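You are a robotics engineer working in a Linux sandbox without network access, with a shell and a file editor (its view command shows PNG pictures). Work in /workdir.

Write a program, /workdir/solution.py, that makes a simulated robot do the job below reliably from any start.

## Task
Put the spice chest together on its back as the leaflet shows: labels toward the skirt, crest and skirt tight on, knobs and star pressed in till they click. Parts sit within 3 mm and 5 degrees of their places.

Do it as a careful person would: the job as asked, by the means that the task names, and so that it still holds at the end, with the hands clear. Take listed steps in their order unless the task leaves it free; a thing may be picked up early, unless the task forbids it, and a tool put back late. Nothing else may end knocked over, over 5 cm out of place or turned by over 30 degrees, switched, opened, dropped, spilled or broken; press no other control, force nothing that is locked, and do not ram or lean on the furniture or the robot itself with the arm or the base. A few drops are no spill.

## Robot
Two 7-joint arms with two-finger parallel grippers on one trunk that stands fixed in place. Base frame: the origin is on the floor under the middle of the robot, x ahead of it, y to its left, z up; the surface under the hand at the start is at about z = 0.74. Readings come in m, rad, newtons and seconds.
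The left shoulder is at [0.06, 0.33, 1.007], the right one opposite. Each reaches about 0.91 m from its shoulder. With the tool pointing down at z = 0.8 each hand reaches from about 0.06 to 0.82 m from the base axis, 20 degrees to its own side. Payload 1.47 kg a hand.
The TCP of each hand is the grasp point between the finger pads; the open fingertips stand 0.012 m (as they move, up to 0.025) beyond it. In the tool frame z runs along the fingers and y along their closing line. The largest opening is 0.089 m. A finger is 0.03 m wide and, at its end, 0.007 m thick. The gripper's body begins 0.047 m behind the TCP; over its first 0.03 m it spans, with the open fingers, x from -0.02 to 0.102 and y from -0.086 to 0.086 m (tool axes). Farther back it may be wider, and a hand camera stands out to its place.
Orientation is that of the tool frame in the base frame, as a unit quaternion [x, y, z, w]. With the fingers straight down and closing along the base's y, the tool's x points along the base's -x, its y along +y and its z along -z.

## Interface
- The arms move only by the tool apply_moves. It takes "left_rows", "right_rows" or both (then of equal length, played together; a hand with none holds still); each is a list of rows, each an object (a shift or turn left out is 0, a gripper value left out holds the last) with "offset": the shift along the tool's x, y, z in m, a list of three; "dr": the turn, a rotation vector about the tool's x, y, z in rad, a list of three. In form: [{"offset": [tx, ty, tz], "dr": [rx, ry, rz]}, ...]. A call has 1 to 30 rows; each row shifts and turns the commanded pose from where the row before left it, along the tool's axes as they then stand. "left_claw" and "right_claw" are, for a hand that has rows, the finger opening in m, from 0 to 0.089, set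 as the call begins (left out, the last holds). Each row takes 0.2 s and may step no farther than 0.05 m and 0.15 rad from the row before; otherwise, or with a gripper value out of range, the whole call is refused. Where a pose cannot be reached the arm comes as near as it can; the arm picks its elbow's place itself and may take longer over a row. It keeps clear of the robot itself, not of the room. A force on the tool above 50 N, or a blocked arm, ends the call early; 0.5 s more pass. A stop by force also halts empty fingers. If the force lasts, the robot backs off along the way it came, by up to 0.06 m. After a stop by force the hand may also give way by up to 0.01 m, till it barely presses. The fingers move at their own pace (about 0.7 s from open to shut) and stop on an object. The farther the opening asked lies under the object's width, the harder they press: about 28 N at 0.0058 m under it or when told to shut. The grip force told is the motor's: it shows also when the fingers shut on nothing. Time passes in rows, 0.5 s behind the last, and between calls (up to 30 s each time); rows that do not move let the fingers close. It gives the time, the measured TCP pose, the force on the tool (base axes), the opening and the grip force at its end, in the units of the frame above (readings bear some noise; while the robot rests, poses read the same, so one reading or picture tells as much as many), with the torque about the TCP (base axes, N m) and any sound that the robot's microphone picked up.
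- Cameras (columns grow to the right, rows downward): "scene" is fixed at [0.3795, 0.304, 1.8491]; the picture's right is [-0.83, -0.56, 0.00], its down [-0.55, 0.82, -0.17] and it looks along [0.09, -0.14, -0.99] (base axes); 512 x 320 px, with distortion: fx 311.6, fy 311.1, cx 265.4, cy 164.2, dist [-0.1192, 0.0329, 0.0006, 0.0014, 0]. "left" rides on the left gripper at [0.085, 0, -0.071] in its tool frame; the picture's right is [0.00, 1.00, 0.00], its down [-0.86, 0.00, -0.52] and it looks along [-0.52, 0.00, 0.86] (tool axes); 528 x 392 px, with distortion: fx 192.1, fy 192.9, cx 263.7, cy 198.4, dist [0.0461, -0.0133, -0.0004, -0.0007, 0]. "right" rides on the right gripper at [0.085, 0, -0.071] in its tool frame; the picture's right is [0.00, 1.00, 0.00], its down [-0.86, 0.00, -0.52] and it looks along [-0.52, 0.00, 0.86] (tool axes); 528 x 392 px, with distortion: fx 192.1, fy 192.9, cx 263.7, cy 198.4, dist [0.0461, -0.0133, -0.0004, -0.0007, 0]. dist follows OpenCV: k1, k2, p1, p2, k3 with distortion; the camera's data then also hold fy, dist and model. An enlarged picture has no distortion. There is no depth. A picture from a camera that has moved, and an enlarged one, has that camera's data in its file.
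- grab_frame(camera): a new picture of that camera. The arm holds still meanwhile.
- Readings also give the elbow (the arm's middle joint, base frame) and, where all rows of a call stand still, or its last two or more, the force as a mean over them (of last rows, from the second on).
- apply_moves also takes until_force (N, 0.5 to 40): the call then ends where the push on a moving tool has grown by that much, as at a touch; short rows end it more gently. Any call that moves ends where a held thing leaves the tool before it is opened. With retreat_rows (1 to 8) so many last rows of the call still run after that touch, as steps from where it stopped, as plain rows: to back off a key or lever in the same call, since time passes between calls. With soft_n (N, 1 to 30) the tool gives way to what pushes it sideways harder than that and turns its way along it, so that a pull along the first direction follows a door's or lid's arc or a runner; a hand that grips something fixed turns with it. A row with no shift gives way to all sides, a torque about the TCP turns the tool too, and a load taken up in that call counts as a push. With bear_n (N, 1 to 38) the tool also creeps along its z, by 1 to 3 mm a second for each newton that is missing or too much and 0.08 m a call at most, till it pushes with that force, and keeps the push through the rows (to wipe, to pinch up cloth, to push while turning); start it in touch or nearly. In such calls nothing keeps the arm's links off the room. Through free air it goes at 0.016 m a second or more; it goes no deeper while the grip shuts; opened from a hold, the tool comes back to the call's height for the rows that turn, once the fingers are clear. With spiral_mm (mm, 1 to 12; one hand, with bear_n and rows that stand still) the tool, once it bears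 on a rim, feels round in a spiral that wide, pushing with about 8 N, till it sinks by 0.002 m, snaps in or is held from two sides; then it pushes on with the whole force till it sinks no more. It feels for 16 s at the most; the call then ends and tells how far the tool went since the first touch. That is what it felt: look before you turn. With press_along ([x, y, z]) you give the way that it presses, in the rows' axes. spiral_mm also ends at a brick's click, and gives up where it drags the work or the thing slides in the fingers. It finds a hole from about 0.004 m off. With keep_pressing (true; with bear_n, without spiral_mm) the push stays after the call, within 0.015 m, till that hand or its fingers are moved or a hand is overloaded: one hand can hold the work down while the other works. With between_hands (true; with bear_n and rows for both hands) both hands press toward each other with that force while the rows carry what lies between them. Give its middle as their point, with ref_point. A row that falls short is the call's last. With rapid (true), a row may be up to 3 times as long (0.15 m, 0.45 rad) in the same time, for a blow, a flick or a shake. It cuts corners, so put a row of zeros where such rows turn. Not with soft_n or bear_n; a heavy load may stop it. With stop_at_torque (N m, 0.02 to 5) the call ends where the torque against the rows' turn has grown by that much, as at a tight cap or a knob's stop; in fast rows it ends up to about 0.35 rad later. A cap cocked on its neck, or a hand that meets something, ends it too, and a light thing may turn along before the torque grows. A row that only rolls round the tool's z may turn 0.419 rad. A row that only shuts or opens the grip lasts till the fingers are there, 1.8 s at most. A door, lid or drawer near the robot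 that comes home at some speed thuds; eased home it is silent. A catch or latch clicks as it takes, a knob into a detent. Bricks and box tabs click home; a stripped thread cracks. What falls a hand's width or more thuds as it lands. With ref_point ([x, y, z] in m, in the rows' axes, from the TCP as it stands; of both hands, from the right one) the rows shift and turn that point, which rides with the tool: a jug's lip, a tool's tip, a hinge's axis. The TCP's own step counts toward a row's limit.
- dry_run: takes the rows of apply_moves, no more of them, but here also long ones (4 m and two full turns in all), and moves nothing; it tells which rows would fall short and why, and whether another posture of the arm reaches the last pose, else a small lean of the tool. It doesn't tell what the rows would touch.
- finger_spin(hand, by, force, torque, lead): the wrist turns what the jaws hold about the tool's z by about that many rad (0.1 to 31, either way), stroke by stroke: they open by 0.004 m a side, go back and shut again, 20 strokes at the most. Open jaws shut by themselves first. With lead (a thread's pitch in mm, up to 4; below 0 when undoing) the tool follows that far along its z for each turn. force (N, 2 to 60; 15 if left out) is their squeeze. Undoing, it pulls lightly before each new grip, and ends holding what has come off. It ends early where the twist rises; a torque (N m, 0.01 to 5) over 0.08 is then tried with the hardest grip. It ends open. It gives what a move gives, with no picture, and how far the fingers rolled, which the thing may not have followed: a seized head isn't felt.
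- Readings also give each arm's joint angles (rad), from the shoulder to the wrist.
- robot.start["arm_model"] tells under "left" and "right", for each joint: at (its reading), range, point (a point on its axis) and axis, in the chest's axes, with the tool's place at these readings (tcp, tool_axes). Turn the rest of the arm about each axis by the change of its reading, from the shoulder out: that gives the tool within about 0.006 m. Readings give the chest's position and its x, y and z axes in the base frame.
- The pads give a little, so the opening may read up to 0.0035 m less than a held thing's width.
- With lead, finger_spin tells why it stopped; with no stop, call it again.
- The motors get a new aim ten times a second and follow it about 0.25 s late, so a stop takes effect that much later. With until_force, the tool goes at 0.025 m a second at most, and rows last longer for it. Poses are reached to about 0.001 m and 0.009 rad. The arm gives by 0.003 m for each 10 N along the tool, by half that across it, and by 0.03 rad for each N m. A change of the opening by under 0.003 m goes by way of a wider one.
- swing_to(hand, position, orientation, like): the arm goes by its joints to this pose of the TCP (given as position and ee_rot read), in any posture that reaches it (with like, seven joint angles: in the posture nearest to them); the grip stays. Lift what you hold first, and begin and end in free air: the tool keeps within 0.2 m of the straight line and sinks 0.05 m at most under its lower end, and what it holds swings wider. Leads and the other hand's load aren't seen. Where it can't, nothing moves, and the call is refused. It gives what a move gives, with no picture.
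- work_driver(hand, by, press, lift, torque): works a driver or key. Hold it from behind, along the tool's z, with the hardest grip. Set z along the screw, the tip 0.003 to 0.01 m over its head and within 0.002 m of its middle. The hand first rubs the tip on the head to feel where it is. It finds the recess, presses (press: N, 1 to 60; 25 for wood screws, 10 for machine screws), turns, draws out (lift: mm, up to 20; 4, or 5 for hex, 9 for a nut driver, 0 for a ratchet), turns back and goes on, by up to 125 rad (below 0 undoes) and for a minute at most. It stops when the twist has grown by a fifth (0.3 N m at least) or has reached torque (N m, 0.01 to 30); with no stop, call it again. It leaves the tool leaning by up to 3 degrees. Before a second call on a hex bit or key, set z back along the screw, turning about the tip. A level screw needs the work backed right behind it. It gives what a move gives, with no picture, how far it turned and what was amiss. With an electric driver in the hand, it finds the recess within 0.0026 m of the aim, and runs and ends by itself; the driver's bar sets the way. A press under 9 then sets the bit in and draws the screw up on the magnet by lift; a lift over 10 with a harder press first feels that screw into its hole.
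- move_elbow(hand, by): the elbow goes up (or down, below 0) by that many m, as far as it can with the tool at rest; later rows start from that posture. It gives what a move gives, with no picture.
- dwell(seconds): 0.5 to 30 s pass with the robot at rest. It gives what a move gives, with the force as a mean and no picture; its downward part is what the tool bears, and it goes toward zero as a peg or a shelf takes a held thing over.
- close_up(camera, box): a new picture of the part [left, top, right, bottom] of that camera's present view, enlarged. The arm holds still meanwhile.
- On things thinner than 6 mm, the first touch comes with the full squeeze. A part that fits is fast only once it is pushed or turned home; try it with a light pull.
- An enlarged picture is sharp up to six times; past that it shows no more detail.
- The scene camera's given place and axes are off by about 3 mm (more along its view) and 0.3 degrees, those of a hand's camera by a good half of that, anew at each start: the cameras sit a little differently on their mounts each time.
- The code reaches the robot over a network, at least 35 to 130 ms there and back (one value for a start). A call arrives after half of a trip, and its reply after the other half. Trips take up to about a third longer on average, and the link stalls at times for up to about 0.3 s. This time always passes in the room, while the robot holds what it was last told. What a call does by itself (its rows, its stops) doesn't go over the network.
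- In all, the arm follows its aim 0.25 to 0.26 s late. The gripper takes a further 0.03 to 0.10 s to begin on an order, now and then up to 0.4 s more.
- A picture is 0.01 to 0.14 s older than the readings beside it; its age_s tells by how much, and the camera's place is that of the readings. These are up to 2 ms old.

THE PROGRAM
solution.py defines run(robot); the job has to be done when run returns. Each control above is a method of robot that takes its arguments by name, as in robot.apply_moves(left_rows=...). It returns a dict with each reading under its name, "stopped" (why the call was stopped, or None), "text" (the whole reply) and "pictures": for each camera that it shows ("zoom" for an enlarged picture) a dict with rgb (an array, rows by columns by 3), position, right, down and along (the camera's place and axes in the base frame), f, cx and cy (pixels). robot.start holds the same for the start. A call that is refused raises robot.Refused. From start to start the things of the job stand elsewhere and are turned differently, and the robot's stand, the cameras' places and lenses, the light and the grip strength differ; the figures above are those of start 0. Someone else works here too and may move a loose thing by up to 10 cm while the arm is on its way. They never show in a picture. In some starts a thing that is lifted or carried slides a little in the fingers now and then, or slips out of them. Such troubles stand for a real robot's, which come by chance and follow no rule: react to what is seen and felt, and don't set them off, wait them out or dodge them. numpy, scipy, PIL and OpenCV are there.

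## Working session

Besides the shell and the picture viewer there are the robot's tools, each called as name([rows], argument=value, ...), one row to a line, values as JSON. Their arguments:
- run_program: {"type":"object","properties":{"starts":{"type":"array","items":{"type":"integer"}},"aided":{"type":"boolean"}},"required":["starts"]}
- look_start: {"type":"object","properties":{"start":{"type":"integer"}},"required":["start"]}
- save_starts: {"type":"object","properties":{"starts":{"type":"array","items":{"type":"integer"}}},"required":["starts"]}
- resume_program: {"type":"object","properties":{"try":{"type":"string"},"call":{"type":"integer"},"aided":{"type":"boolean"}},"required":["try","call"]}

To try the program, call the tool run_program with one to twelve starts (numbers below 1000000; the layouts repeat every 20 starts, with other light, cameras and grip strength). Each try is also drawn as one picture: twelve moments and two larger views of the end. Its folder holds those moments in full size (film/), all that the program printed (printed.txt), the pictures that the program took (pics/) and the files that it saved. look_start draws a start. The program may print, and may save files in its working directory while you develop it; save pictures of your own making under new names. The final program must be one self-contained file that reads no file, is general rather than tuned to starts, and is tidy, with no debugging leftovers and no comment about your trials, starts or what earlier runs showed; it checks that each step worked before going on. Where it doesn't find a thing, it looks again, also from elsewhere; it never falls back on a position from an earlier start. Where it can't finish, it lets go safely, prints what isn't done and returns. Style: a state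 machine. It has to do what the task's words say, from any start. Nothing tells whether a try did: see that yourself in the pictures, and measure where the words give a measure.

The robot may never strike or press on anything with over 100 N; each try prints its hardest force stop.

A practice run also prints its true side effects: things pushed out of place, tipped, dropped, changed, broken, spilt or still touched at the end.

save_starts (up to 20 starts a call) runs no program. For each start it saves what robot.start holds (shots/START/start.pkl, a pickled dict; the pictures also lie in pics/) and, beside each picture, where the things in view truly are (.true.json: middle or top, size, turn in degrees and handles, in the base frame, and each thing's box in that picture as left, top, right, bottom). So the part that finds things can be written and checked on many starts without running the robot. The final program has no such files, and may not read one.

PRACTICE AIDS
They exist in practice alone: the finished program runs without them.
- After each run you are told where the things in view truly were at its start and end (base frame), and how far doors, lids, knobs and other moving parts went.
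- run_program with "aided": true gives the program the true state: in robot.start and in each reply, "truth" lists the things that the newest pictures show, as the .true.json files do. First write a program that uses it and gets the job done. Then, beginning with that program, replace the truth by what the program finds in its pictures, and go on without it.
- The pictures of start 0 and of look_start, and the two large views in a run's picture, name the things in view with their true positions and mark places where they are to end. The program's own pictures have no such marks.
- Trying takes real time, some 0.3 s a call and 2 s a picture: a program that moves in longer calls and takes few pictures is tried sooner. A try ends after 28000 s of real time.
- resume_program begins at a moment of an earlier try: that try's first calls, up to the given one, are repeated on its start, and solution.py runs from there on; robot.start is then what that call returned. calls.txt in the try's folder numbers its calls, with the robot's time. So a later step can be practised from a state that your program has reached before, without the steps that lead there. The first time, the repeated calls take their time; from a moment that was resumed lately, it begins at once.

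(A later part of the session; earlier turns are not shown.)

View /tmp/m0.png

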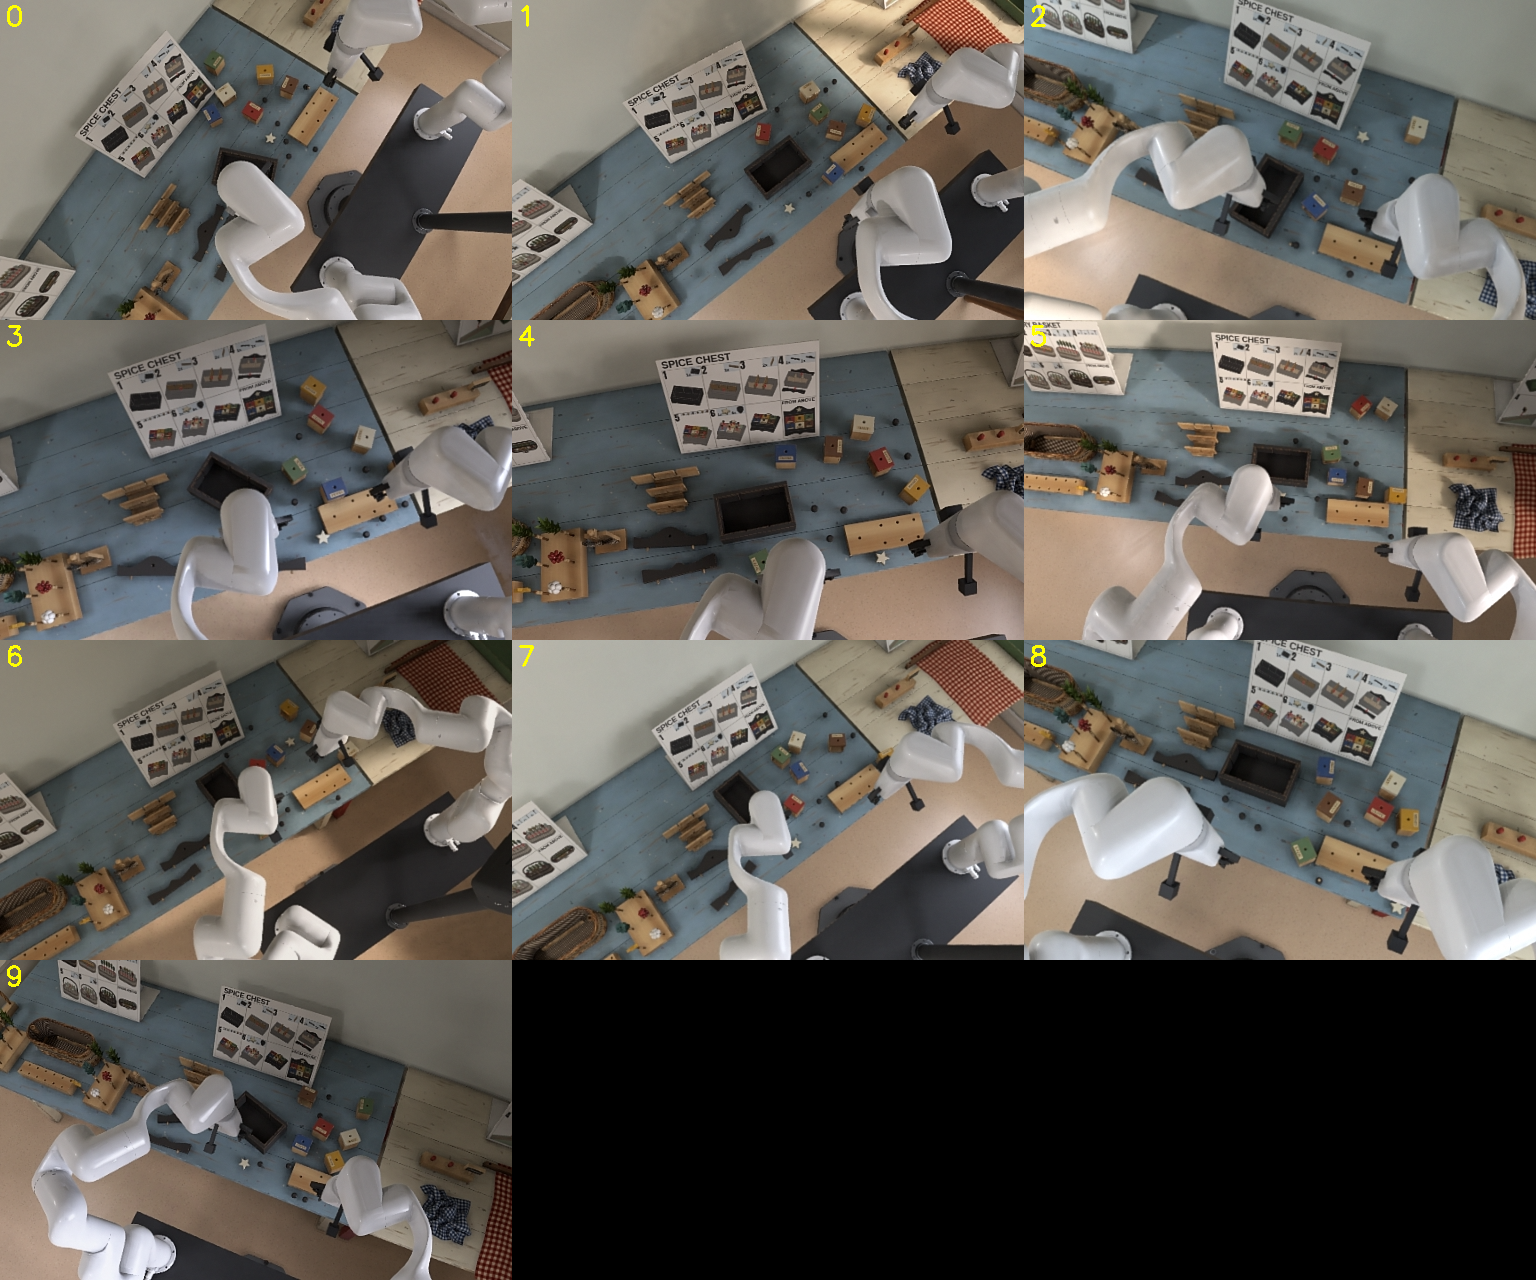

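View /tmp/m1.png

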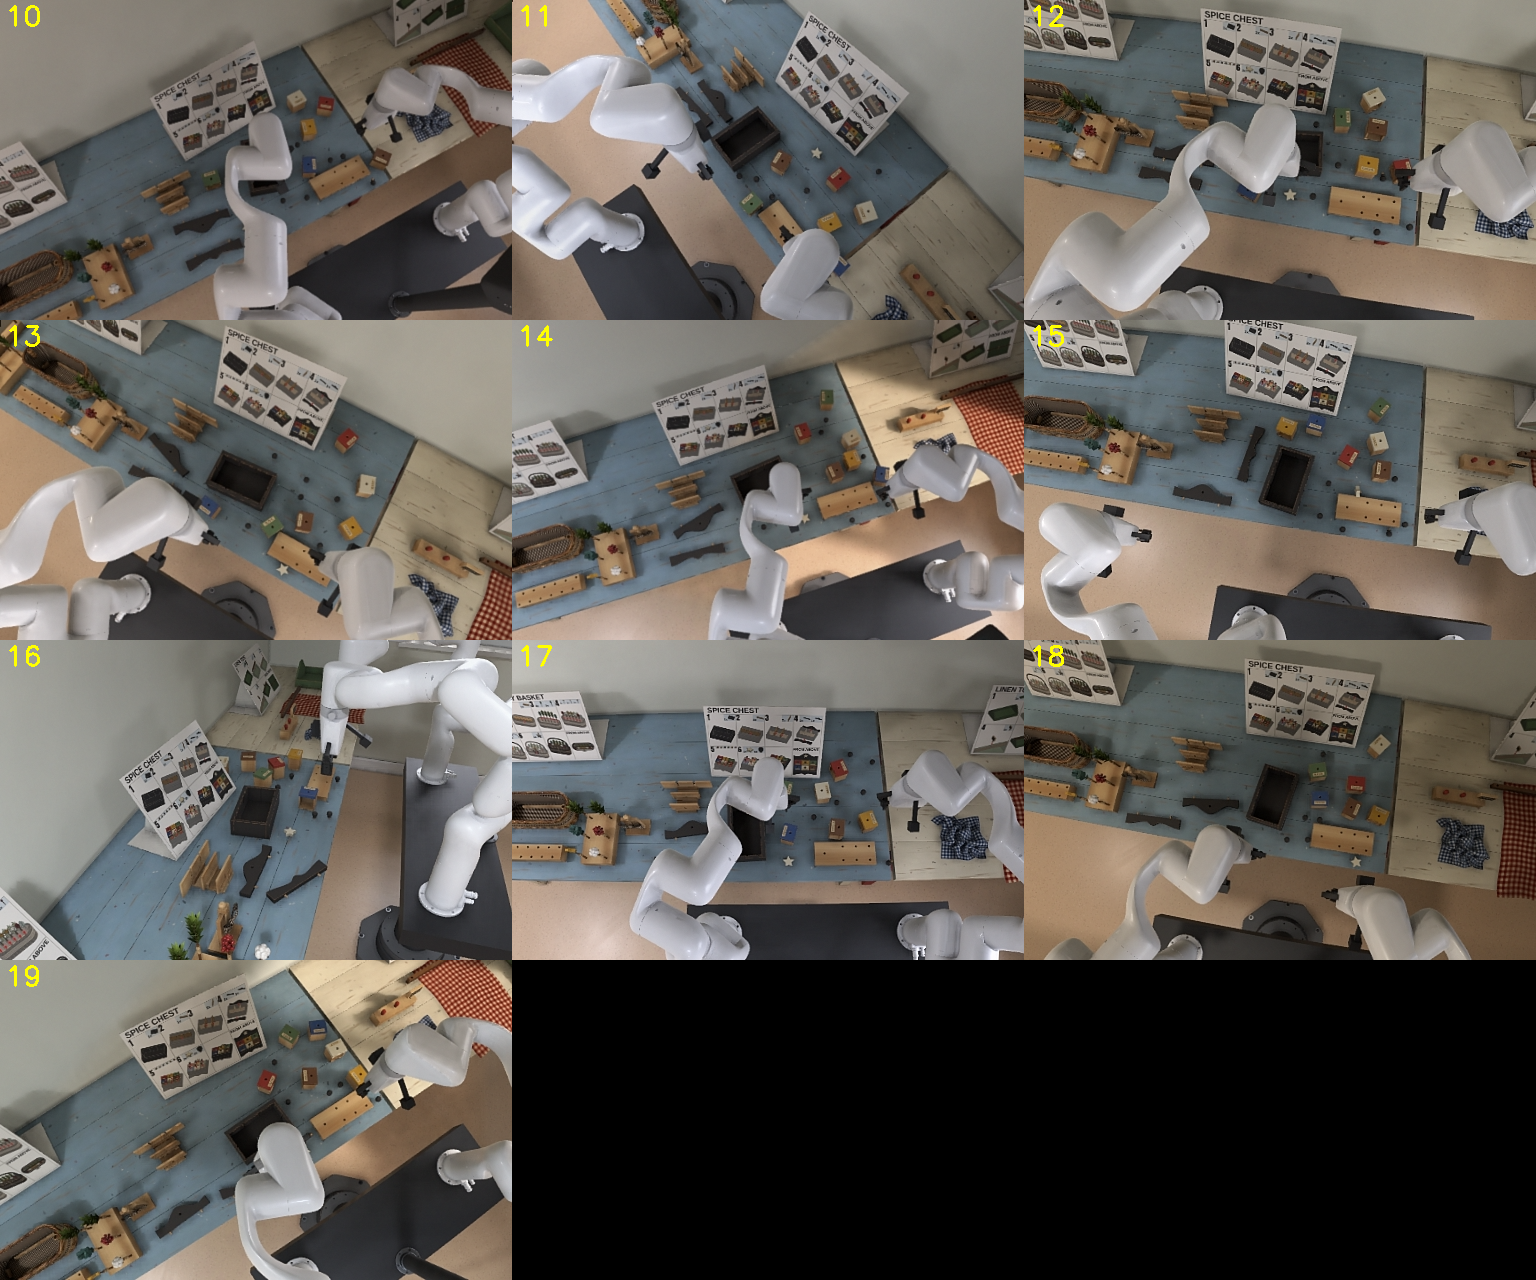

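```bash
cd /workdir; cat > solution.py <<'E'
import numpy as np, pickle
from scipy.spatial.transform import Rotation as Rot
def run(robot):
    s=robot.start
    print(s.get('truth'))
    r=robot.grab_frame(camera='scene')
    print(r.keys()); print(r['text'])
    r=robot.close_up(camera='scene',box=[135,10,305,130])
    print(r.keys()); print(r['text']); print({k:(v if k!='rgb' else v.shape) for k,v in r['pictures']['zoom'].items()})
    print(r.get('truth'))
    r=robot.close_up(camera='scene',box=[145,20,230,80])
    r=robot.close_up(camera='scene',box=[215,20,300,80])
    r=robot.close_up(camera='scene',box=[160,70,245,130])
    r=robot.close_up(camera='scene',box=[230,65,315,125])
    r=robot.close_up(camera='scene',box=[265,75,315,125])
    r=robot.close_up(camera='scene',box=[195,145,295,225])
    r=robot.close_up(camera='scene',box=[125,135,205,205])
    r=robot.apply_moves(left_rows=[{'offset':[0,0,0.01]}])
    print(r.keys()); print(r['text']); print(list(r['pictures']))
    r=robot.dry_run(left_rows=[{'offset':[-0.5,0,0.25]}])
    print(r)
E
```

```text
(no output)
```

run_program(starts=[4], aided=true)

```text
start 4: the program ran to its end; ended at 1 s after 11 calls; force stops 0; side effects: none; picture: runs/002_start4/film.png
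truly, at the start (base frame, m): black spice chest case middle [0.606, 0.148, 0.771], turned -88.0 degrees; long slotted divider middle [0.754, 0.385, 0.776], turned -90.0 degrees; short slotted divider middle [0.666, 0.385, 0.776], turned -90.0 degrees; short slotted divider middle [0.71, 0.385, 0.776], turned -90.0 degrees; red spice drawer middle [0.691, -0.227, 0.774], turned 12.0 degrees; yellow spice drawer middle [0.593, -0.303, 0.774], turned 127.0 degrees; green spice drawer middle [0.462, 0.15, 0.774], turned -165.0 degrees; blue spice drawer middle [0.753, 0.036, 0.774], turned -99.0 degrees; cream spice drawer middle [0.807, -0.202, 0.774], turned -107.0 degrees; brown spice drawer middle [0.752, -0.101, 0.774], turned -14.0 degrees; arched crest board middle [0.577, 0.394, 0.748], turned -96.0 degrees; scalloped skirt board middle [0.485, 0.376, 0.748], turned -85.0 degrees; wooden drawer knob middle [0.574, -0.098, 0.754], turned -158.0 degrees; wooden drawer knob middle [0.428, -0.298, 0.754], turned -98.0 degrees; wooden drawer knob middle [0.502, -0.043, 0.754], turned 159.0 degrees; wooden drawer knob middle [0.592, -0.018, 0.754], turned 35.0 degrees
truly, at the end (base frame, m): black spice chest case middle [0.606, 0.148, 0.771], turned -88.0 degrees; long slotted divider middle [0.754, 0.385, 0.776], turned -90.0 degrees; short slotted divider middle [0.666, 0.385, 0.776], turned -90.0 degrees; short slotted divider middle [0.71, 0.385, 0.776], turned -90.0 degrees; red spice drawer middle [0.691, -0.227, 0.774], turned 12.0 degrees; yellow spice drawer middle [0.593, -0.303, 0.774], turned 127.0 degrees; green spice drawer middle [0.462, 0.15, 0.774], turned -165.0 degrees; blue spice drawer middle [0.753, 0.036, 0.774], turned -99.0 degrees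; cream spice drawer middle [0.807, -0.202, 0.774], turned -107.0 degrees; brown spice drawer middle [0.752, -0.101, 0.774], turned -14.0 degrees; arched crest board middle [0.577, 0.394, 0.748], turned -96.0 degrees; scalloped skirt board middle [0.485, 0.376, 0.748], turned -85.0 degrees; wooden drawer knob middle [0.574, -0.098, 0.754], turned -158.0 degrees; wooden drawer knob middle [0.428, -0.298, 0.754], turned -98.0 degrees; wooden drawer knob middle [0.502, -0.043, 0.754], turned 159.0 degrees; wooden drawer knob middle [0.592, -0.018, 0.754], turned 35.0 degrees
164 m and 0.0 rad; no clear posture reaches the last pose from here)', 'truth': [{'name': 'black spice chest case', 'centre': [0.606, 0.148, 0.771], 'size': [0.206, 0.13, 0.062], 'yaw': -88.0, 'tilt': 0, 'foot_top_z': [0.74, 0.802]}, {'name': 'long slotted divider', 'centre': [0.754, 0.385, 0.776], 'size': [0.188, 0.006, 0.056], 'yaw': -90.0, 'tilt': 0, 'foot_top_z': [0.748, 0.804]}, {'name': 'short slotted divider', 'centre': [0.666, 0.385, 0.776], 'size': [0.106, 0.006, 0.056], 'yaw': -90.0, 'tilt': 0, 'foot_top_z': [0.748, 0.804]}, {'name': 'short slotted divider', 'centre': [0.71, 0.385, 0.776], 'size': [0.106, 0.006, 0.056], 'yaw': -90.0, 'tilt': 0, 'foot_top_z': [0.748, 0.804]}, {'name': 'red spice drawer', 'centre': [0.691, -0.227, 0.774], 'size': [0.06, 0.05, 0.068], 'yaw': 12.0, 'tilt': 0, 'foot_top_z': [0.74, 0.808]}, {'name': 'yellow spice drawer', 'centre': [0.593, -0.303, 0.774], 'size': [0.06, 0.05, 0.068], 'yaw': 127.0, 'tilt': 0, 'foot_top_z': [0.74, 0.808]}, {'name': 'green spice drawer', 'centre': [0.462, 0.15, 0.774], 'size': [0.06, 0.05, 0.068], 'yaw': -165.0, 'tilt': 0, 'foot_top_z': [0.74, 0.808]}, {'name': 'blue spice drawer', 'centre': [0.753, 0.036, 0.774], 'size': [0.06, 0.05,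 0.068], 'yaw': -99.0, 'tilt': 0, 'foot_top_z': [0.74, 0.808]}, {'name': 'cream spice drawer', 'centre': [0.807, -0.202, 0.774], 'size': [0.06, 0.05, 0.068], 'yaw': -107.0, 'tilt': 0, 'foot_top_z': [0.74, 0.808]}, {'name': 'brown spice drawer', 'centre': [0.752, -0.101, 0.774], 'size': [0.06, 0.05, 0.068], 'yaw': -14.0, 'tilt': 0, 'foot_top_z': [0.74, 0.808]}, {'name': 'arched crest board', 'centre': [0.577, 0.394, 0.748], 'size': [0.206, 0.066, 0.016], 'yaw': -96.0, 'tilt': 0, 'foot_top_z': [0.74, 0.756]}, {'name': 'scalloped skirt board', 'centre': [0.485, 0.376, 0.748], 'size': [0.206, 0.046, 0.016], 'yaw': -85.0, 'tilt': 0, 'foot_top_z': [0.74, 0.756]}, {'name': 'wooden drawer knob', 'centre': [0.574, -0.098, 0.754], 'size': [0.02, 0.02, 0.028], 'yaw': -158.0, 'tilt': 0, 'foot_top_z': [0.74, 0.769]}, {'name': 'wooden drawer knob', 'centre': [0.428, -0.298, 0.754], 'size': [0.02, 0.02, 0.028], 'yaw': -98.0, 'tilt': 0, 'foot_top_z': [0.74, 0.769]}, {'name': 'wooden drawer knob', 'centre': [0.502, -0.043, 0.754], 'size': [0.02, 0.02, 0.028], 'yaw': 159.0, 'tilt': 0, 'foot_top_z': [0.74, 0.769]}, {'name': 'wooden drawer knob', 'centre': [0.592, -0.018, 0.754], 'size': [0.02, 0.02, 0.028], 'yaw': 35.0, 'tilt': 0, 'foot_top_z': [0.74, 0.769]}], 'pictures': {}}
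```

```bash
cd /workdir; ls -R runs/002_start4 | head -60; cat runs/002_start4/calls.txt; cut -c1-900 runs/002_start4/printed.txt
```

```text
runs/002_start4:
calls.txt
film
film.png
pics
printed.txt
solution.py

runs/002_start4/film:
00_0s.png
01_0s.png
02_0s.png
03_0s.png
04_0s.png
05_0s.png
06_0s.png
07_0s.png
08_0s.png
09_1s.png
10_1s.png
11_1s.png

runs/002_start4/pics:
000_left.json
000_left.png
000_right.json
000_right.png
000_scene.json
000_scene.png
001_scene.json
001_scene.png
002_zoom.json
002_zoom.png
003_zoom.json
003_zoom.png
004_zoom.json
004_zoom.png
005_zoom.json
005_zoom.png
006_zoom.json
006_zoom.png
007_zoom.json
007_zoom.png
008_zoom.json
008_zoom.png
009_zoom.json
009_zoom.png
1 0.1 s grab_frame
2 0.1 s close_up
3 0.2 s close_up
4 0.3 s close_up
5 0.3 s close_up
6 0.4 s close_up
7 0.4 s close_up
8 0.5 s close_up
9 0.5 s close_up
10 1.3 s apply_moves
11 1.4 s dry_run
[{'name': 'black spice chest case', 'centre': [0.606, 0.148, 0.771], 'size': [0.206, 0.13, 0.062], 'yaw': -88.0, 'tilt': 0, 'foot_top_z': [0.74, 0.802]}, {'name': 'long slotted divider', 'centre': [0.754, 0.385, 0.776], 'size': [0.188, 0.006, 0.056], 'yaw': -90.0, 'tilt': 0, 'foot_top_z': [0.748, 0.804]}, {'name': 'short slotted divider', 'centre': [0.666, 0.385, 0.776], 'size': [0.106, 0.006, 0.056], 'yaw': -90.0, 'tilt': 0, 'foot_top_z': [0.748, 0.804]}, {'name': 'short slotted divider', 'centre': [0.71, 0.385, 0.776], 'size': [0.106, 0.006, 0.056], 'yaw': -90.0, 'tilt': 0, 'foot_top_z': [0.748, 0.804]}, {'name': 'red spice drawer', 'centre': [0.691, -0.227, 0.774], 'size': [0.06, 0.05, 0.068], 'yaw': 12.0, 'tilt': 0, 'foot_top_z': [0.74, 0.808]}, {'name': 'yellow spice drawer', 'centre': [0.593, -0.303, 0.774], 'size': [0.06, 0.05, 0.068], 'yaw': 127.0, 'tilt': 0, 'foot_top_z': [0.74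,
dict_keys(['stopped', 'text', 'taken', 'truth', 'pictures'])
taken
dict_keys(['stopped', 'text', '2.56 times; it has an f, cx and cy of its own', 'truth', 'pictures'])
2.56 times; it has an f, cx and cy of its own
{'position': array([0.3227, 0.1254, 1.8505]), 'right': array([-0.1682, -0.9858,  0.    ]), 'down': array([-0.9363,  0.1597, -0.3128]), 'along': array([ 0.3083, -0.0526, -0.9498]), 'f': 1020.4, 'cx': 376.6, 'cy': 407.6, 'age_s': 0.065, 'rgb': (320, 512, 3)}
[{'name': 'black spice chest case', 'centre': [0.606, 0.148, 0.771], 'size': [0.206, 0.13, 0.062], 'yaw': -88.0, 'tilt': 0, 'foot_top_z': [0.74, 0.802]}, {'name': 'long slotted divider', 'centre': [0.754, 0.385, 0.776], 'size': [0.188, 0.006, 0.056], 'yaw': -90.0, 'tilt': 0, 'foot_top_z': [0.748, 0.804]}, {'name': 'short slotted divider', 'centre': [0.666, 0.385, 0.776], 'size': [0.106, 0.006, 0.056], 'yaw': -90.0, 'tilt': 0, 'foot_top_z': [0.748, 0.804]}, {'name': 'short slotted divider', 'centre': [0.71, 0.385, 0.776], 'size': [0.106, 0.006, 0.056], 'yaw': -90.0, 'tilt': 0, 'foot_top_z': [0.748, 0.804]}, {'name': 'red spice drawer', 'centre': [0.691, -0.227, 0.774], 'size': [0.06, 0.05, 0.068], 'yaw': 12.0, 'tilt': 0, 'foot_top_z': [0.74, 0.808]}, {'name': 'yellow spice drawer', 'centre': [0.593, -0.303, 0.774], 'size': [0.06, 0.05, 0.068], 'yaw': 127.0, 'tilt': 0, 'foot_top_z': [0.74,
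dict_keys(['stopped', 'text', 'time', 'left_position', 'left_ee_rot', 'left_ft_force', 'left_torque', 'left_grip_width', 'left_gripper_force', 'left_joint angles', 'left_elbow', 'right_position', 'right_ee_rot', 'right_ft_force', 'right_torque', 'right_grip_width', 'right_gripper_force', 'right_joint angles', 'right_elbow', "left joints allow a turn about the tool's z of", 'chest position', 'chest axes', 'truth', 'pictures'])
time: 1.3
left_position: [0.3781, 0.0982, 1.0714]
left_ee_rot: [0.0, 1.0, 0.0, 0.0]
left_ft_force: [0.3, 0.1, 0.1]
left_torque: [-0.01, 0.01, -0.01]
left_grip_width: 0.089
left_gripper_force: 0.0
left_joint angles: [0.677, -0.288, -0.04, 2.039, -0.012, 1.393, -2.501]
left_elbow: [0.0335, 0.3548, 1.3045]
right_position: [0.4062, -0.2222, 1.0259]
right_ee_rot: [0.001, 1.0, 0.0, 0.001]
right_ft_force: [-0.1, 0.7, -0.2]
right_torque: [0.01, -0.01, -0.03]
right_grip_width: 0.0888
right_gripper_force: 0.2
right_joint angles: [1.367, -0.644, -0.826, 2.232, -0.466, 1.4, -2.403]
right_elbow: [0.0693, -0.4815, 1.264]
left joints allow a turn about the tool's z of: [0.524, -5.76]
chest position: [-0.0, 0.0, 1.0069]
chest axes: [[1.0, 0.0, 0.0], [0.0, 1.0, 0.0], [0.0, 0.0, 1.0]]
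[]
{'stopped': None, 'text': 'left hand would fall short: row 1 (row 1: the arm is stretched; short by 0.164 m and 0.0 rad; no clear posture reaches the last pose from here)', 'left hand would fall short': 'row 1 (row 1: the arm is stretched; short by 0.164 m and 0.0 rad; no clear posture reaches the last pose from here)', 'truth': [{'name': 'black spice chest case', 'centre': [0.606, 0.148, 0.771], 'size': [0.206, 0.13, 0.062], 'yaw': -88.0, 'tilt': 0, 'foot_top_z': [0.74, 0.802]}, {'name': 'long slotted divider', 'centre': [0.754, 0.385, 0.776], 'size': [0.188, 0.006, 0.056], 'yaw': -90.0, 'tilt': 0, 'foot_top_z': [0.748, 0.804]}, {'name': 'short slotted divider', 'centre': [0.666, 0.385, 0.776], 'size': [0.106, 0.006, 0.056], 'yaw': -90.0, 'tilt': 0, 'foot_top_z': [0.748, 0.804]}, {'name': 'short slotted divider', 'centre': [0.71, 0.385, 0.776], 'size': [0.106, 0.006, 0.056], 'yaw': -90.
```

View /workdir/runs/002_start4/film.png

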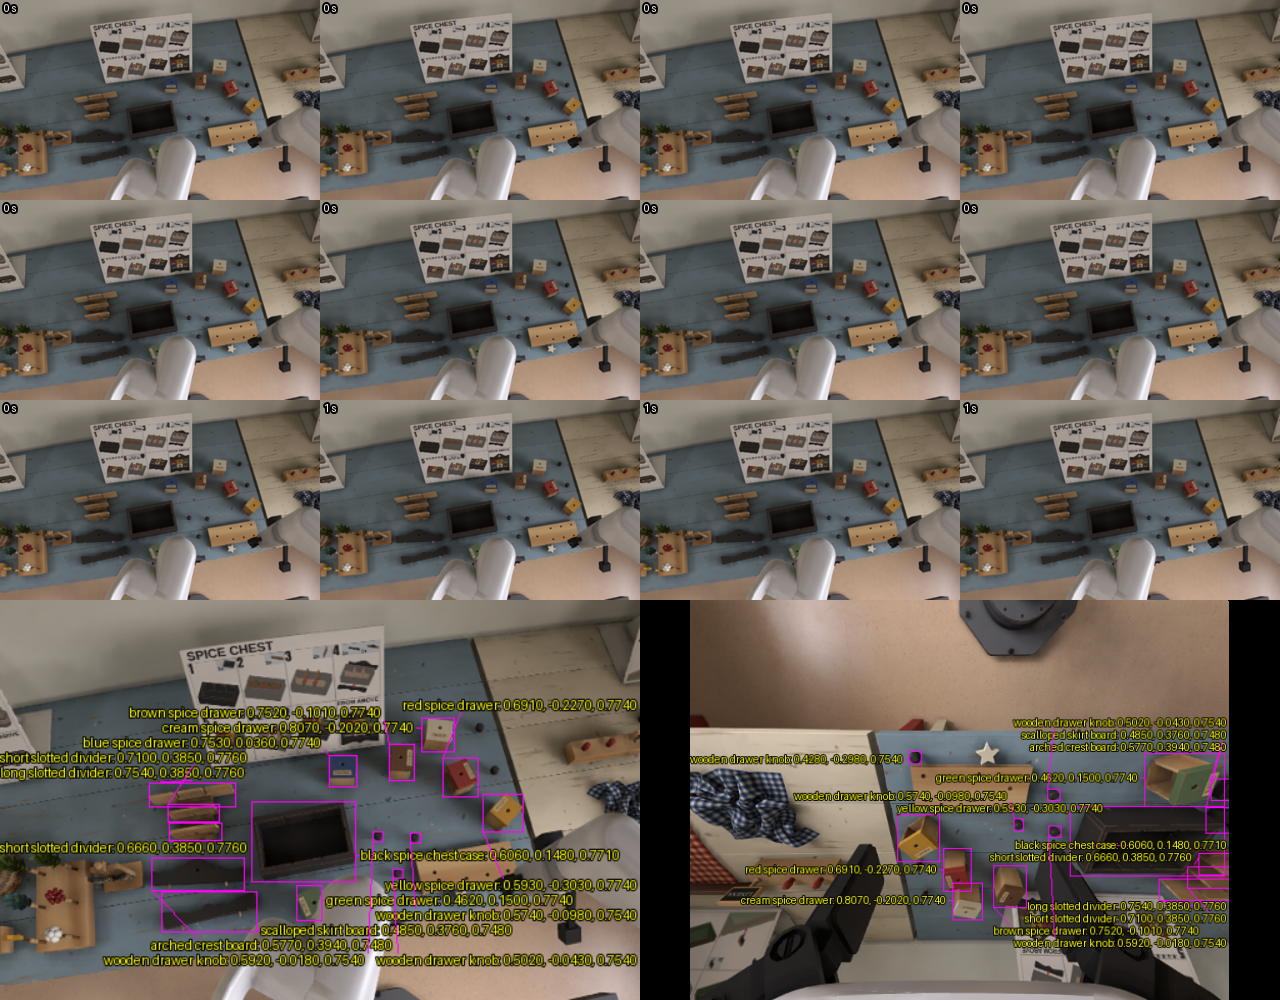

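```bash
cd /workdir/runs/002_start4/pics; python3 -c "
import cv2,numpy as np
ims=[cv2.resize(cv2.imread(f'{i:03d}_zoom.png'),None,fx=1.6,fy=1.6,interpolation=cv2.INTER_CUBIC) for i in range(2,10)]
cv2.imwrite('/tmp/a.png',np.vstack([np.hstack(ims[1:3]),np.hstack(ims[3:5])]))
cv2.imwrite('/tmp/b.png',np.vstack([np.hstack([ims[0],ims[5]]),np.hstack(ims[6:8])]))
"; cat 00[2-9]_zoom.json
```

```text
{"position": [0.3227, 0.1254, 1.8505], "right": [-0.1682, -0.9858, 0.0], "down": [-0.9363, 0.1597, -0.3128], "along": [0.3083, -0.0526, -0.9498], "f": 1020.4, "cx": 376.6, "cy": 407.6, "age_s": 0.065}{"position": [0.3227, 0.1254, 1.8505], "right": [-0.1682, -0.9858, 0.0], "down": [-0.9363, 0.1597, -0.3128], "along": [0.3083, -0.0526, -0.9498], "f": 2007.8, "cx": 657.3, "cy": 746.9, "age_s": 0.068}{"position": [0.3227, 0.1254, 1.8505], "right": [-0.1682, -0.9858, 0.0], "down": [-0.9363, 0.1597, -0.3128], "along": [0.3083, -0.0526, -0.9498], "f": 2051.0, "cx": 297.7, "cy": 755.6, "age_s": 0.061}{"position": [0.3227, 0.1254, 1.8505], "right": [-0.1682, -0.9858, 0.0], "down": [-0.9363, 0.1597, -0.3128], "along": [0.3083, -0.0526, -0.9498], "f": 2074.9, "cx": 587.5, "cy": 498.2, "age_s": 0.111}{"position": [0.3227, 0.1254, 1.8505], "right": [-0.1682, -0.9858, 0.0], "down": [-0.9363, 0.1597, -0.3128], "along": [0.3083, -0.0526, -0.9498], "f": 2096.2, "cx": 218.6, "cy": 526.4, "age_s": 0.094}{"position": [0.3227, 0.1254, 1.8505], "right": [-0.1682, -0.9858, 0.0], "down": [-0.9363, 0.1597, -0.3128], "along": [0.3083, -0.0526, -0.9498], "f": 2521.3, "cx": 99.6, "cy": 568.2, "age_s": 0.087}{"position": [0.3227, 0.1254, 1.8505], "right": [-0.1682, -0.9858, 0.0], "down": [-0.9363, 0.1597, -0.3128], "along": [0.3083, -0.0526, -0.9498], "f": 1584.9, "cx": 337.7, "cy": 76.5, "age_s": 0.081}{"position":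 [0.3227, 0.1254, 1.8505], "right": [-0.1682, -0.9858, 0.0], "down": [-0.9363, 0.1597, -0.3128], "along": [0.3083, -0.0526, -0.9498], "f": 1791.4, "cx": 712.2, "cy": 133.4, "age_s": 0.064}
```

View /tmp/a.png

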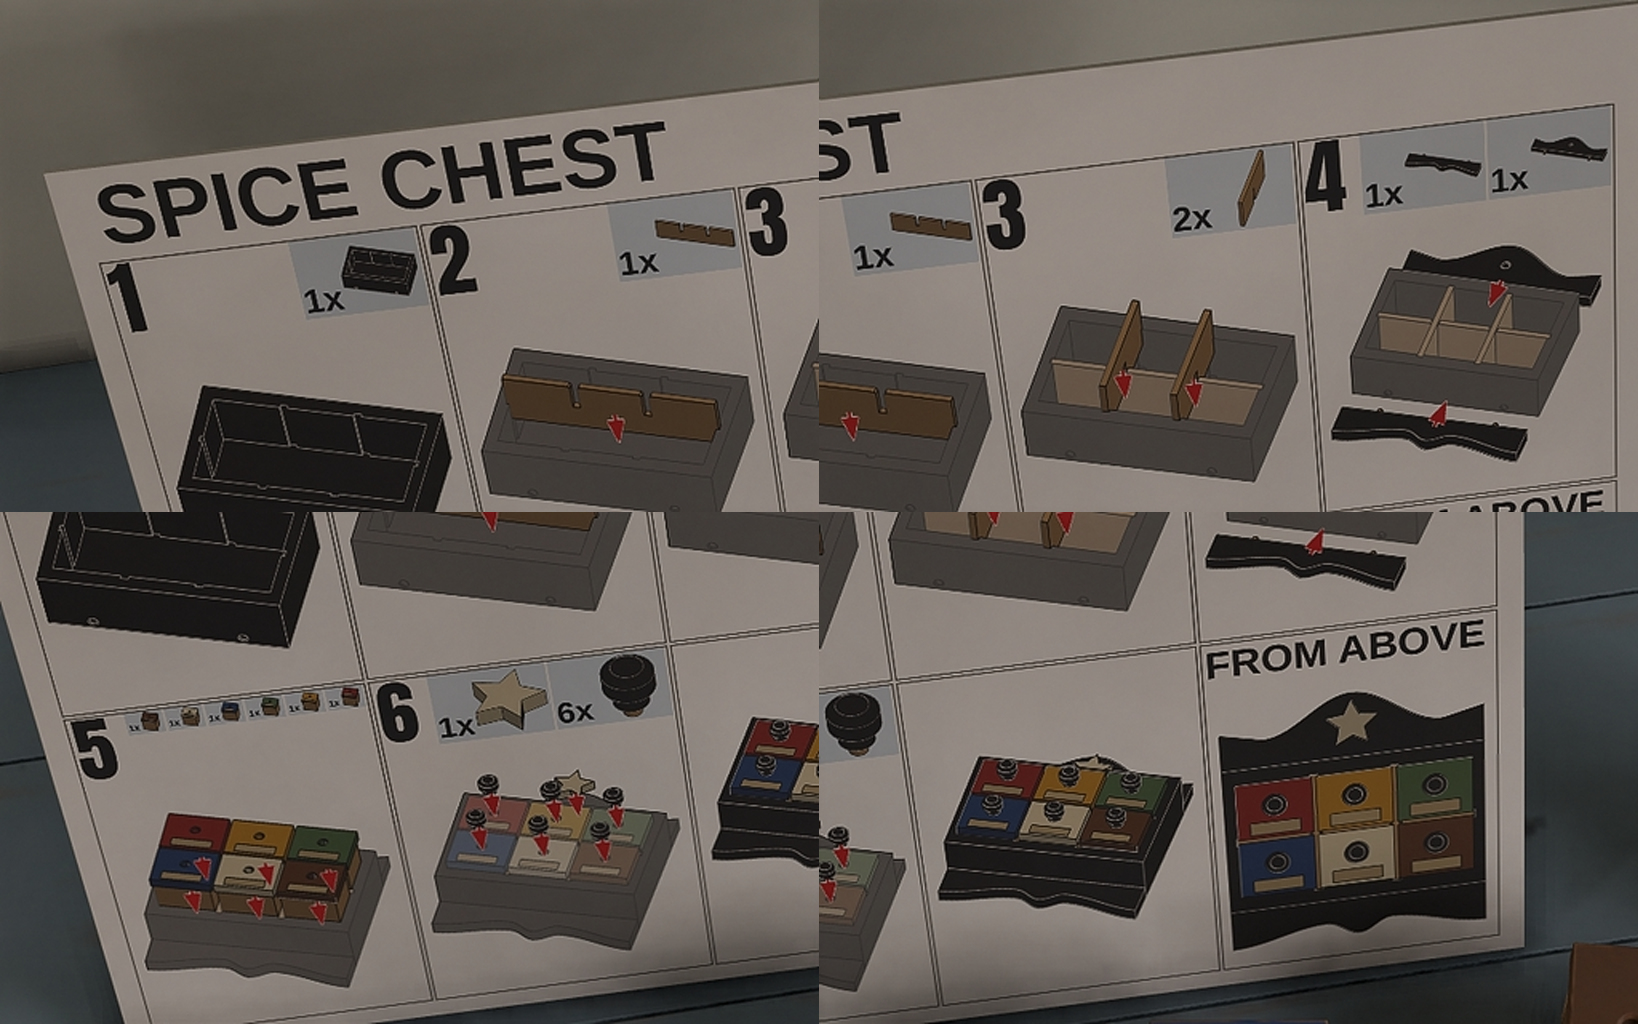

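View /tmp/b.png

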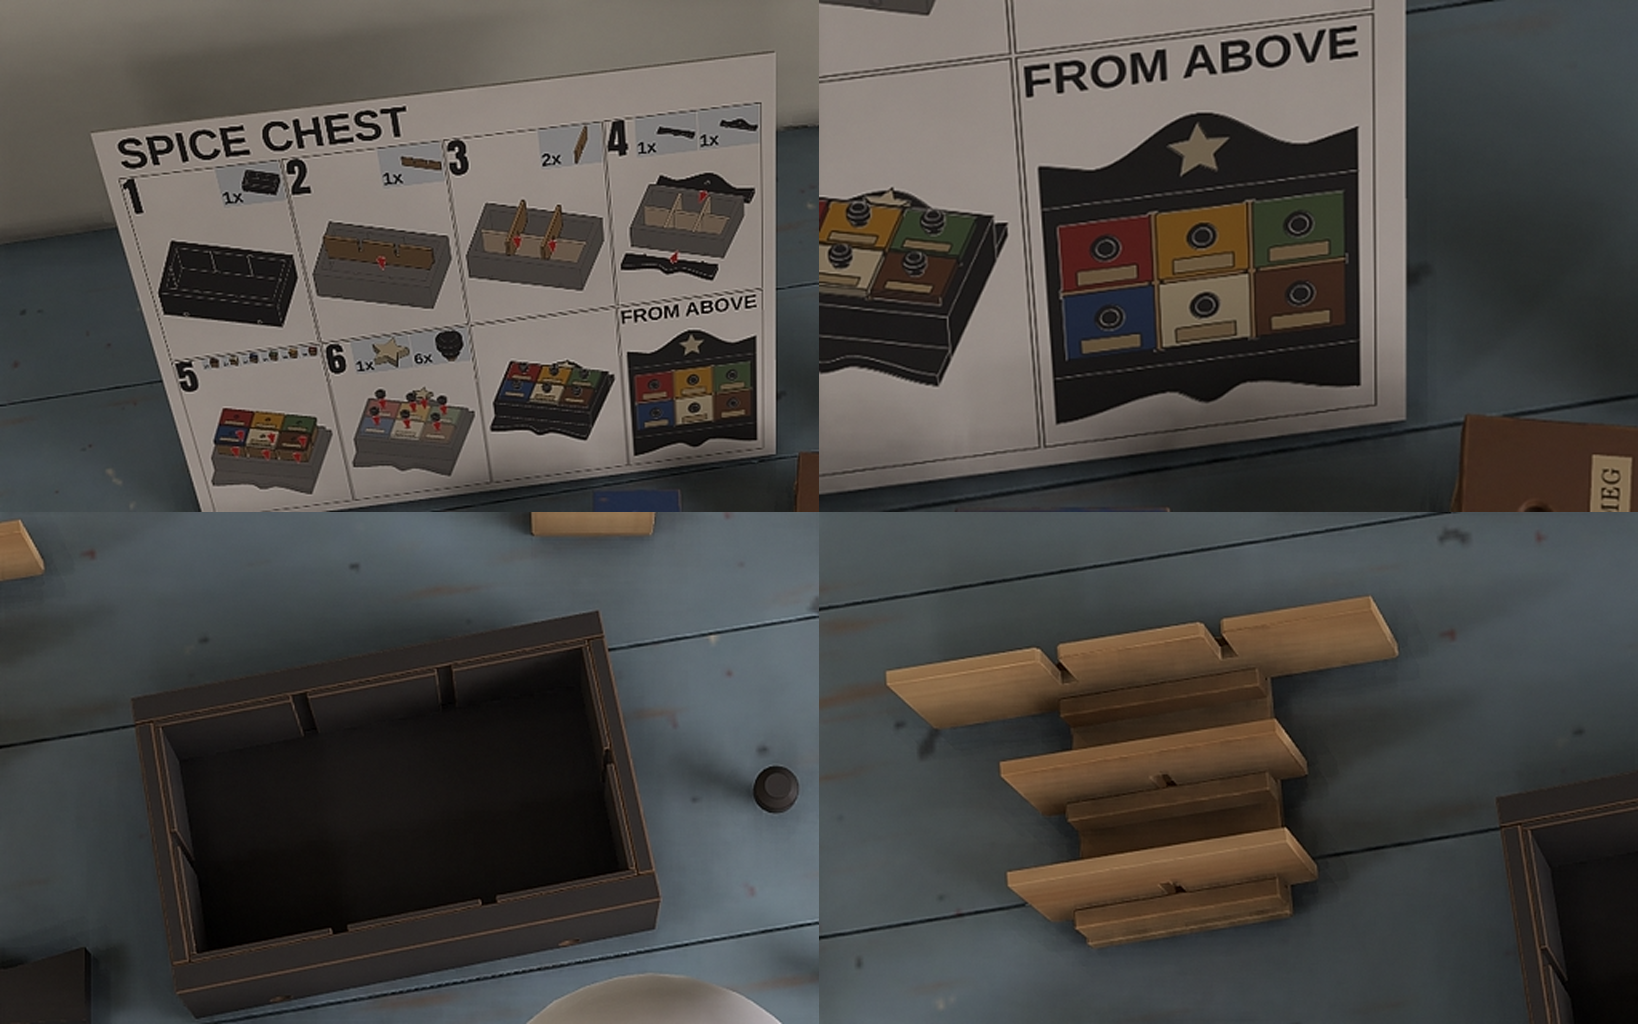

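```bash
mkdir -p /workdir/src /workdir/dev; cd /workdir
cat > dev/base.py <<'E'
import numpy as np, pickle, os, time, cv2
from scipy.spatial.transform import Rotation as Rot
def Rz(a): return Rot.from_rotvec([0,0,a]).as_matrix()
def down(yaw, tilt=0.0):
    """tool x toward azimuth yaw; tilt>0 leans the fingers toward tool x (camera on top)"""
    x=np.array([np.cos(yaw),np.sin(yaw),0]); z=np.array([0,0,-1.0]); y=np.cross(z,x)
    return np.c_[x,y,z]@Rot.from_rotvec([0,tilt,0]).as_matrix()
class Bot:
    def __init__(s,robot):
        s.r=robot; s.last=dict(robot.start); s.n=0; s.log=[]
    def take(s,r):
        s.last.update({k:v for k,v in r.items() if k not in('pictures',)}); 
        extra=[l for l in r['text'].split('\n') if not l.startswith(('time','left_','right_','chest','left joints','right joints'))]
        if r['stopped'] or extra: print('  reply',r['stopped'],extra)
        return r
    def pose(s,h): return np.array(s.last[h+'_position']),Rot.from_quat(s.last[h+'_ee_rot']).as_matrix()
    def rows(s,h,p,R=None,step=0.04,n=None,spin=0):
        p0,R0=s.pose(h); R=R0 if R is None else R; p=np.array(p,float)
        rv=Rot.from_matrix(R0.T@R).as_rotvec()
        a=np.linalg.norm(rv)
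        if a>1.0:
            j=s.last[h+'_joint angles'][6]
            if abs(j+rv[2])>3.0 and abs(rv[2])>0.8*a: rv=rv*(a-2*np.pi)/a
        n=n or max(1,int(np.ceil(max(np.linalg.norm(p-p0)/step,np.linalg.norm(rv)/0.14))))
        out=[];Rc=R0
        for i in range(n):
            out.append({'offset':(Rc.T@(p-p0)/n).tolist(),'dr':(rv/n).tolist()}); Rc=Rc@Rot.from_rotvec(rv/n).as_matrix()
        return out
    def go(s,h,p,R=None,claw=None,step=0.04,n=None,still=0,**kw):
        rows=s.rows(h,p,R,step,n)+[{'offset':[0,0,0]}]*still
        for i in range(0,len(rows),30):
            a={h+'_rows':rows[i:i+30]}
            if claw is not None: a[h+'_claw']=claw
            r=s.take(s.r.apply_moves(**a,**kw))
            if r['stopped']: break
        return r
    def claw(s,h,w,n=4): return s.take(s.r.apply_moves(**{h+'_rows':[{'offset':[0,0,0]}]*n,h+'_claw':w}))
    def show(s,h,tag=''):
        l=s.last; print(tag,'t',l['time'],h,l[h+'_position'],l[h+'_ee_rot'],'F',l[h+'_ft_force'],'T',l[h+'_torque'],'w',l[h+'_grip_width'],'g',l[h+'_gripper_force'],'q',l[h+'_joint angles'])
    def snap(s,cam,box=None,tag=''):
        r=s.r.grab_frame(camera=cam) if box is None else s.r.close_up(camera=cam,box=[int(round(b)) for b in box])
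        d=dict(list(r['pictures'].values())[0]); d['cam']=cam; d['tag']=tag; d['truth']=r.get('truth')
        d['state']={k:v for k,v in s.last.items() if k.startswith(('left_','right_','time'))}
        s.n+=1; pickle.dump(d,open(f'v{s.n:03d}.pkl','wb')); return d
    def zoom(s,h,P,half,tag=''):
        p,R=s.pose(h); c=R.T@(np.array(P)-p)-[0.085,0,-0.071]
        z=c@[-.5177,0,.8556]; u=263.7+192*c[1]/z; v=198.4+192*(c@[-.8556,0,-.5177])/z
        w=max(44,192*half/z); hh=w*392/528
        return s.snap(h,[max(0,u-w),max(0,v-hh),min(528,u+w),min(392,v+hh)],tag)
    def look(s,h,P,yaw,dist,tilt=0.0,ang=0.0):
        """put the camera so that P is seen dist away, ang off the tool z toward the fingers"""
        R=down(yaw,tilt); d=np.array([-np.sin(ang),0,np.cos(ang)])
        s.go(h,np.array(P)-R@(np.array([0.085,0,-0.071])+dist*d),R,still=1)
E
cat > dev/e1.py <<'E'
def run(robot):
    print(os.getcwd(), os.cpu_count())
    b=Bot(robot); h='left'; D=np.radians
    T={t['name']:t for t in robot.start['truth']}
    c=np.array(T['black spice chest case']['centre']); top=c+[0,0,0.031]
    for yaw in (180,90,0,-90):
        b.look(h,top,D(yaw),0.2,ang=0.0 if yaw!=180 else 0.2); b.show(h); b.snap(h,tag='case full'); b.zoom(h,top,0.135,'case')
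    b.look(h,c+[0.065,0,-0.02],D(0),0.24,ang=0.6,tilt=-0.1);b.show(h); b.zoom(h,c+[0.065,0,-0.01],0.12,'far side')
    b.look(h,top,D(90),0.25)
    b.look(h,c+[-0.065,0,-0.02],D(180),0.26,ang=0.6,tilt=-0.1);b.show(h); b.zoom(h,c+[-0.065,0,-0.01],0.12,'near side')
    for name in ('arched crest board','scalloped skirt board'):
        p=np.array(T[name]['centre'])+[0,0,0.008]
        b.look(h,p,D(180),0.2);b.show(h); b.zoom(h,p,0.12,name)
    p=np.array(T['long slotted divider']['centre'])
    b.look(h,p+[-0.04,0,0],D(180),0.22,ang=0.5);b.show(h); b.zoom(h,p+[-0.04,0,0],0.12,'div')
    b.look(h,p+[-0.04,0,0],D(90),0.22,ang=0.5);b.show(h); b.zoom(h,p+[-0.04,0,0],0.10,'div')
    p=np.array(T['green spice drawer']['centre'])
    for yaw in (90,180):
        b.look(h,p,D(yaw),0.22,ang=0.6);b.show(h); b.zoom(h,p,0.07,'drawer')
    b.look(h,p+[0,0,0.034],D(180),0.16,ang=0.);b.show(h); b.zoom(h,p+[0,0,.034],0.05,'drawer')
    h='right'
    p=np.array([0.574,-0.098,0.754])
    b.look(h,p,D(180),0.19,ang=0.55,tilt=-0.2);b.show(h); b.zoom(h,p,0.03,'knob'); b.snap(h)
    p=np.array([0.43,-0.2,0.76])
    b.look(h,p,D(180),0.19,ang=0.);b.show(h); b.zoom(h,p,0.14,'board'); b.snap(h)
    h='left'
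    b.go(h,[0.4,0.3,1.1])
    b.go(h,[0.3,0.3,1.1],down(D(180),0))
    for w in (0.089,0.06,0.03,0.0):
        b.claw(h,w); b.show(h); b.snap(h,tag='fingers')
    b.go(h,[0.45,0.2,1.1],down(D(180),0))
    b.go('right',[0.45,-0.12,1.15],down(D(90),D(85))); b.show('right')
    for w in (0.089,0.05,0.02,0.0):
        b.claw(h,w); b.snap('right',tag='other hand')
E
cat dev/base.py dev/e1.py > solution.py
```

```text
(no output)
```

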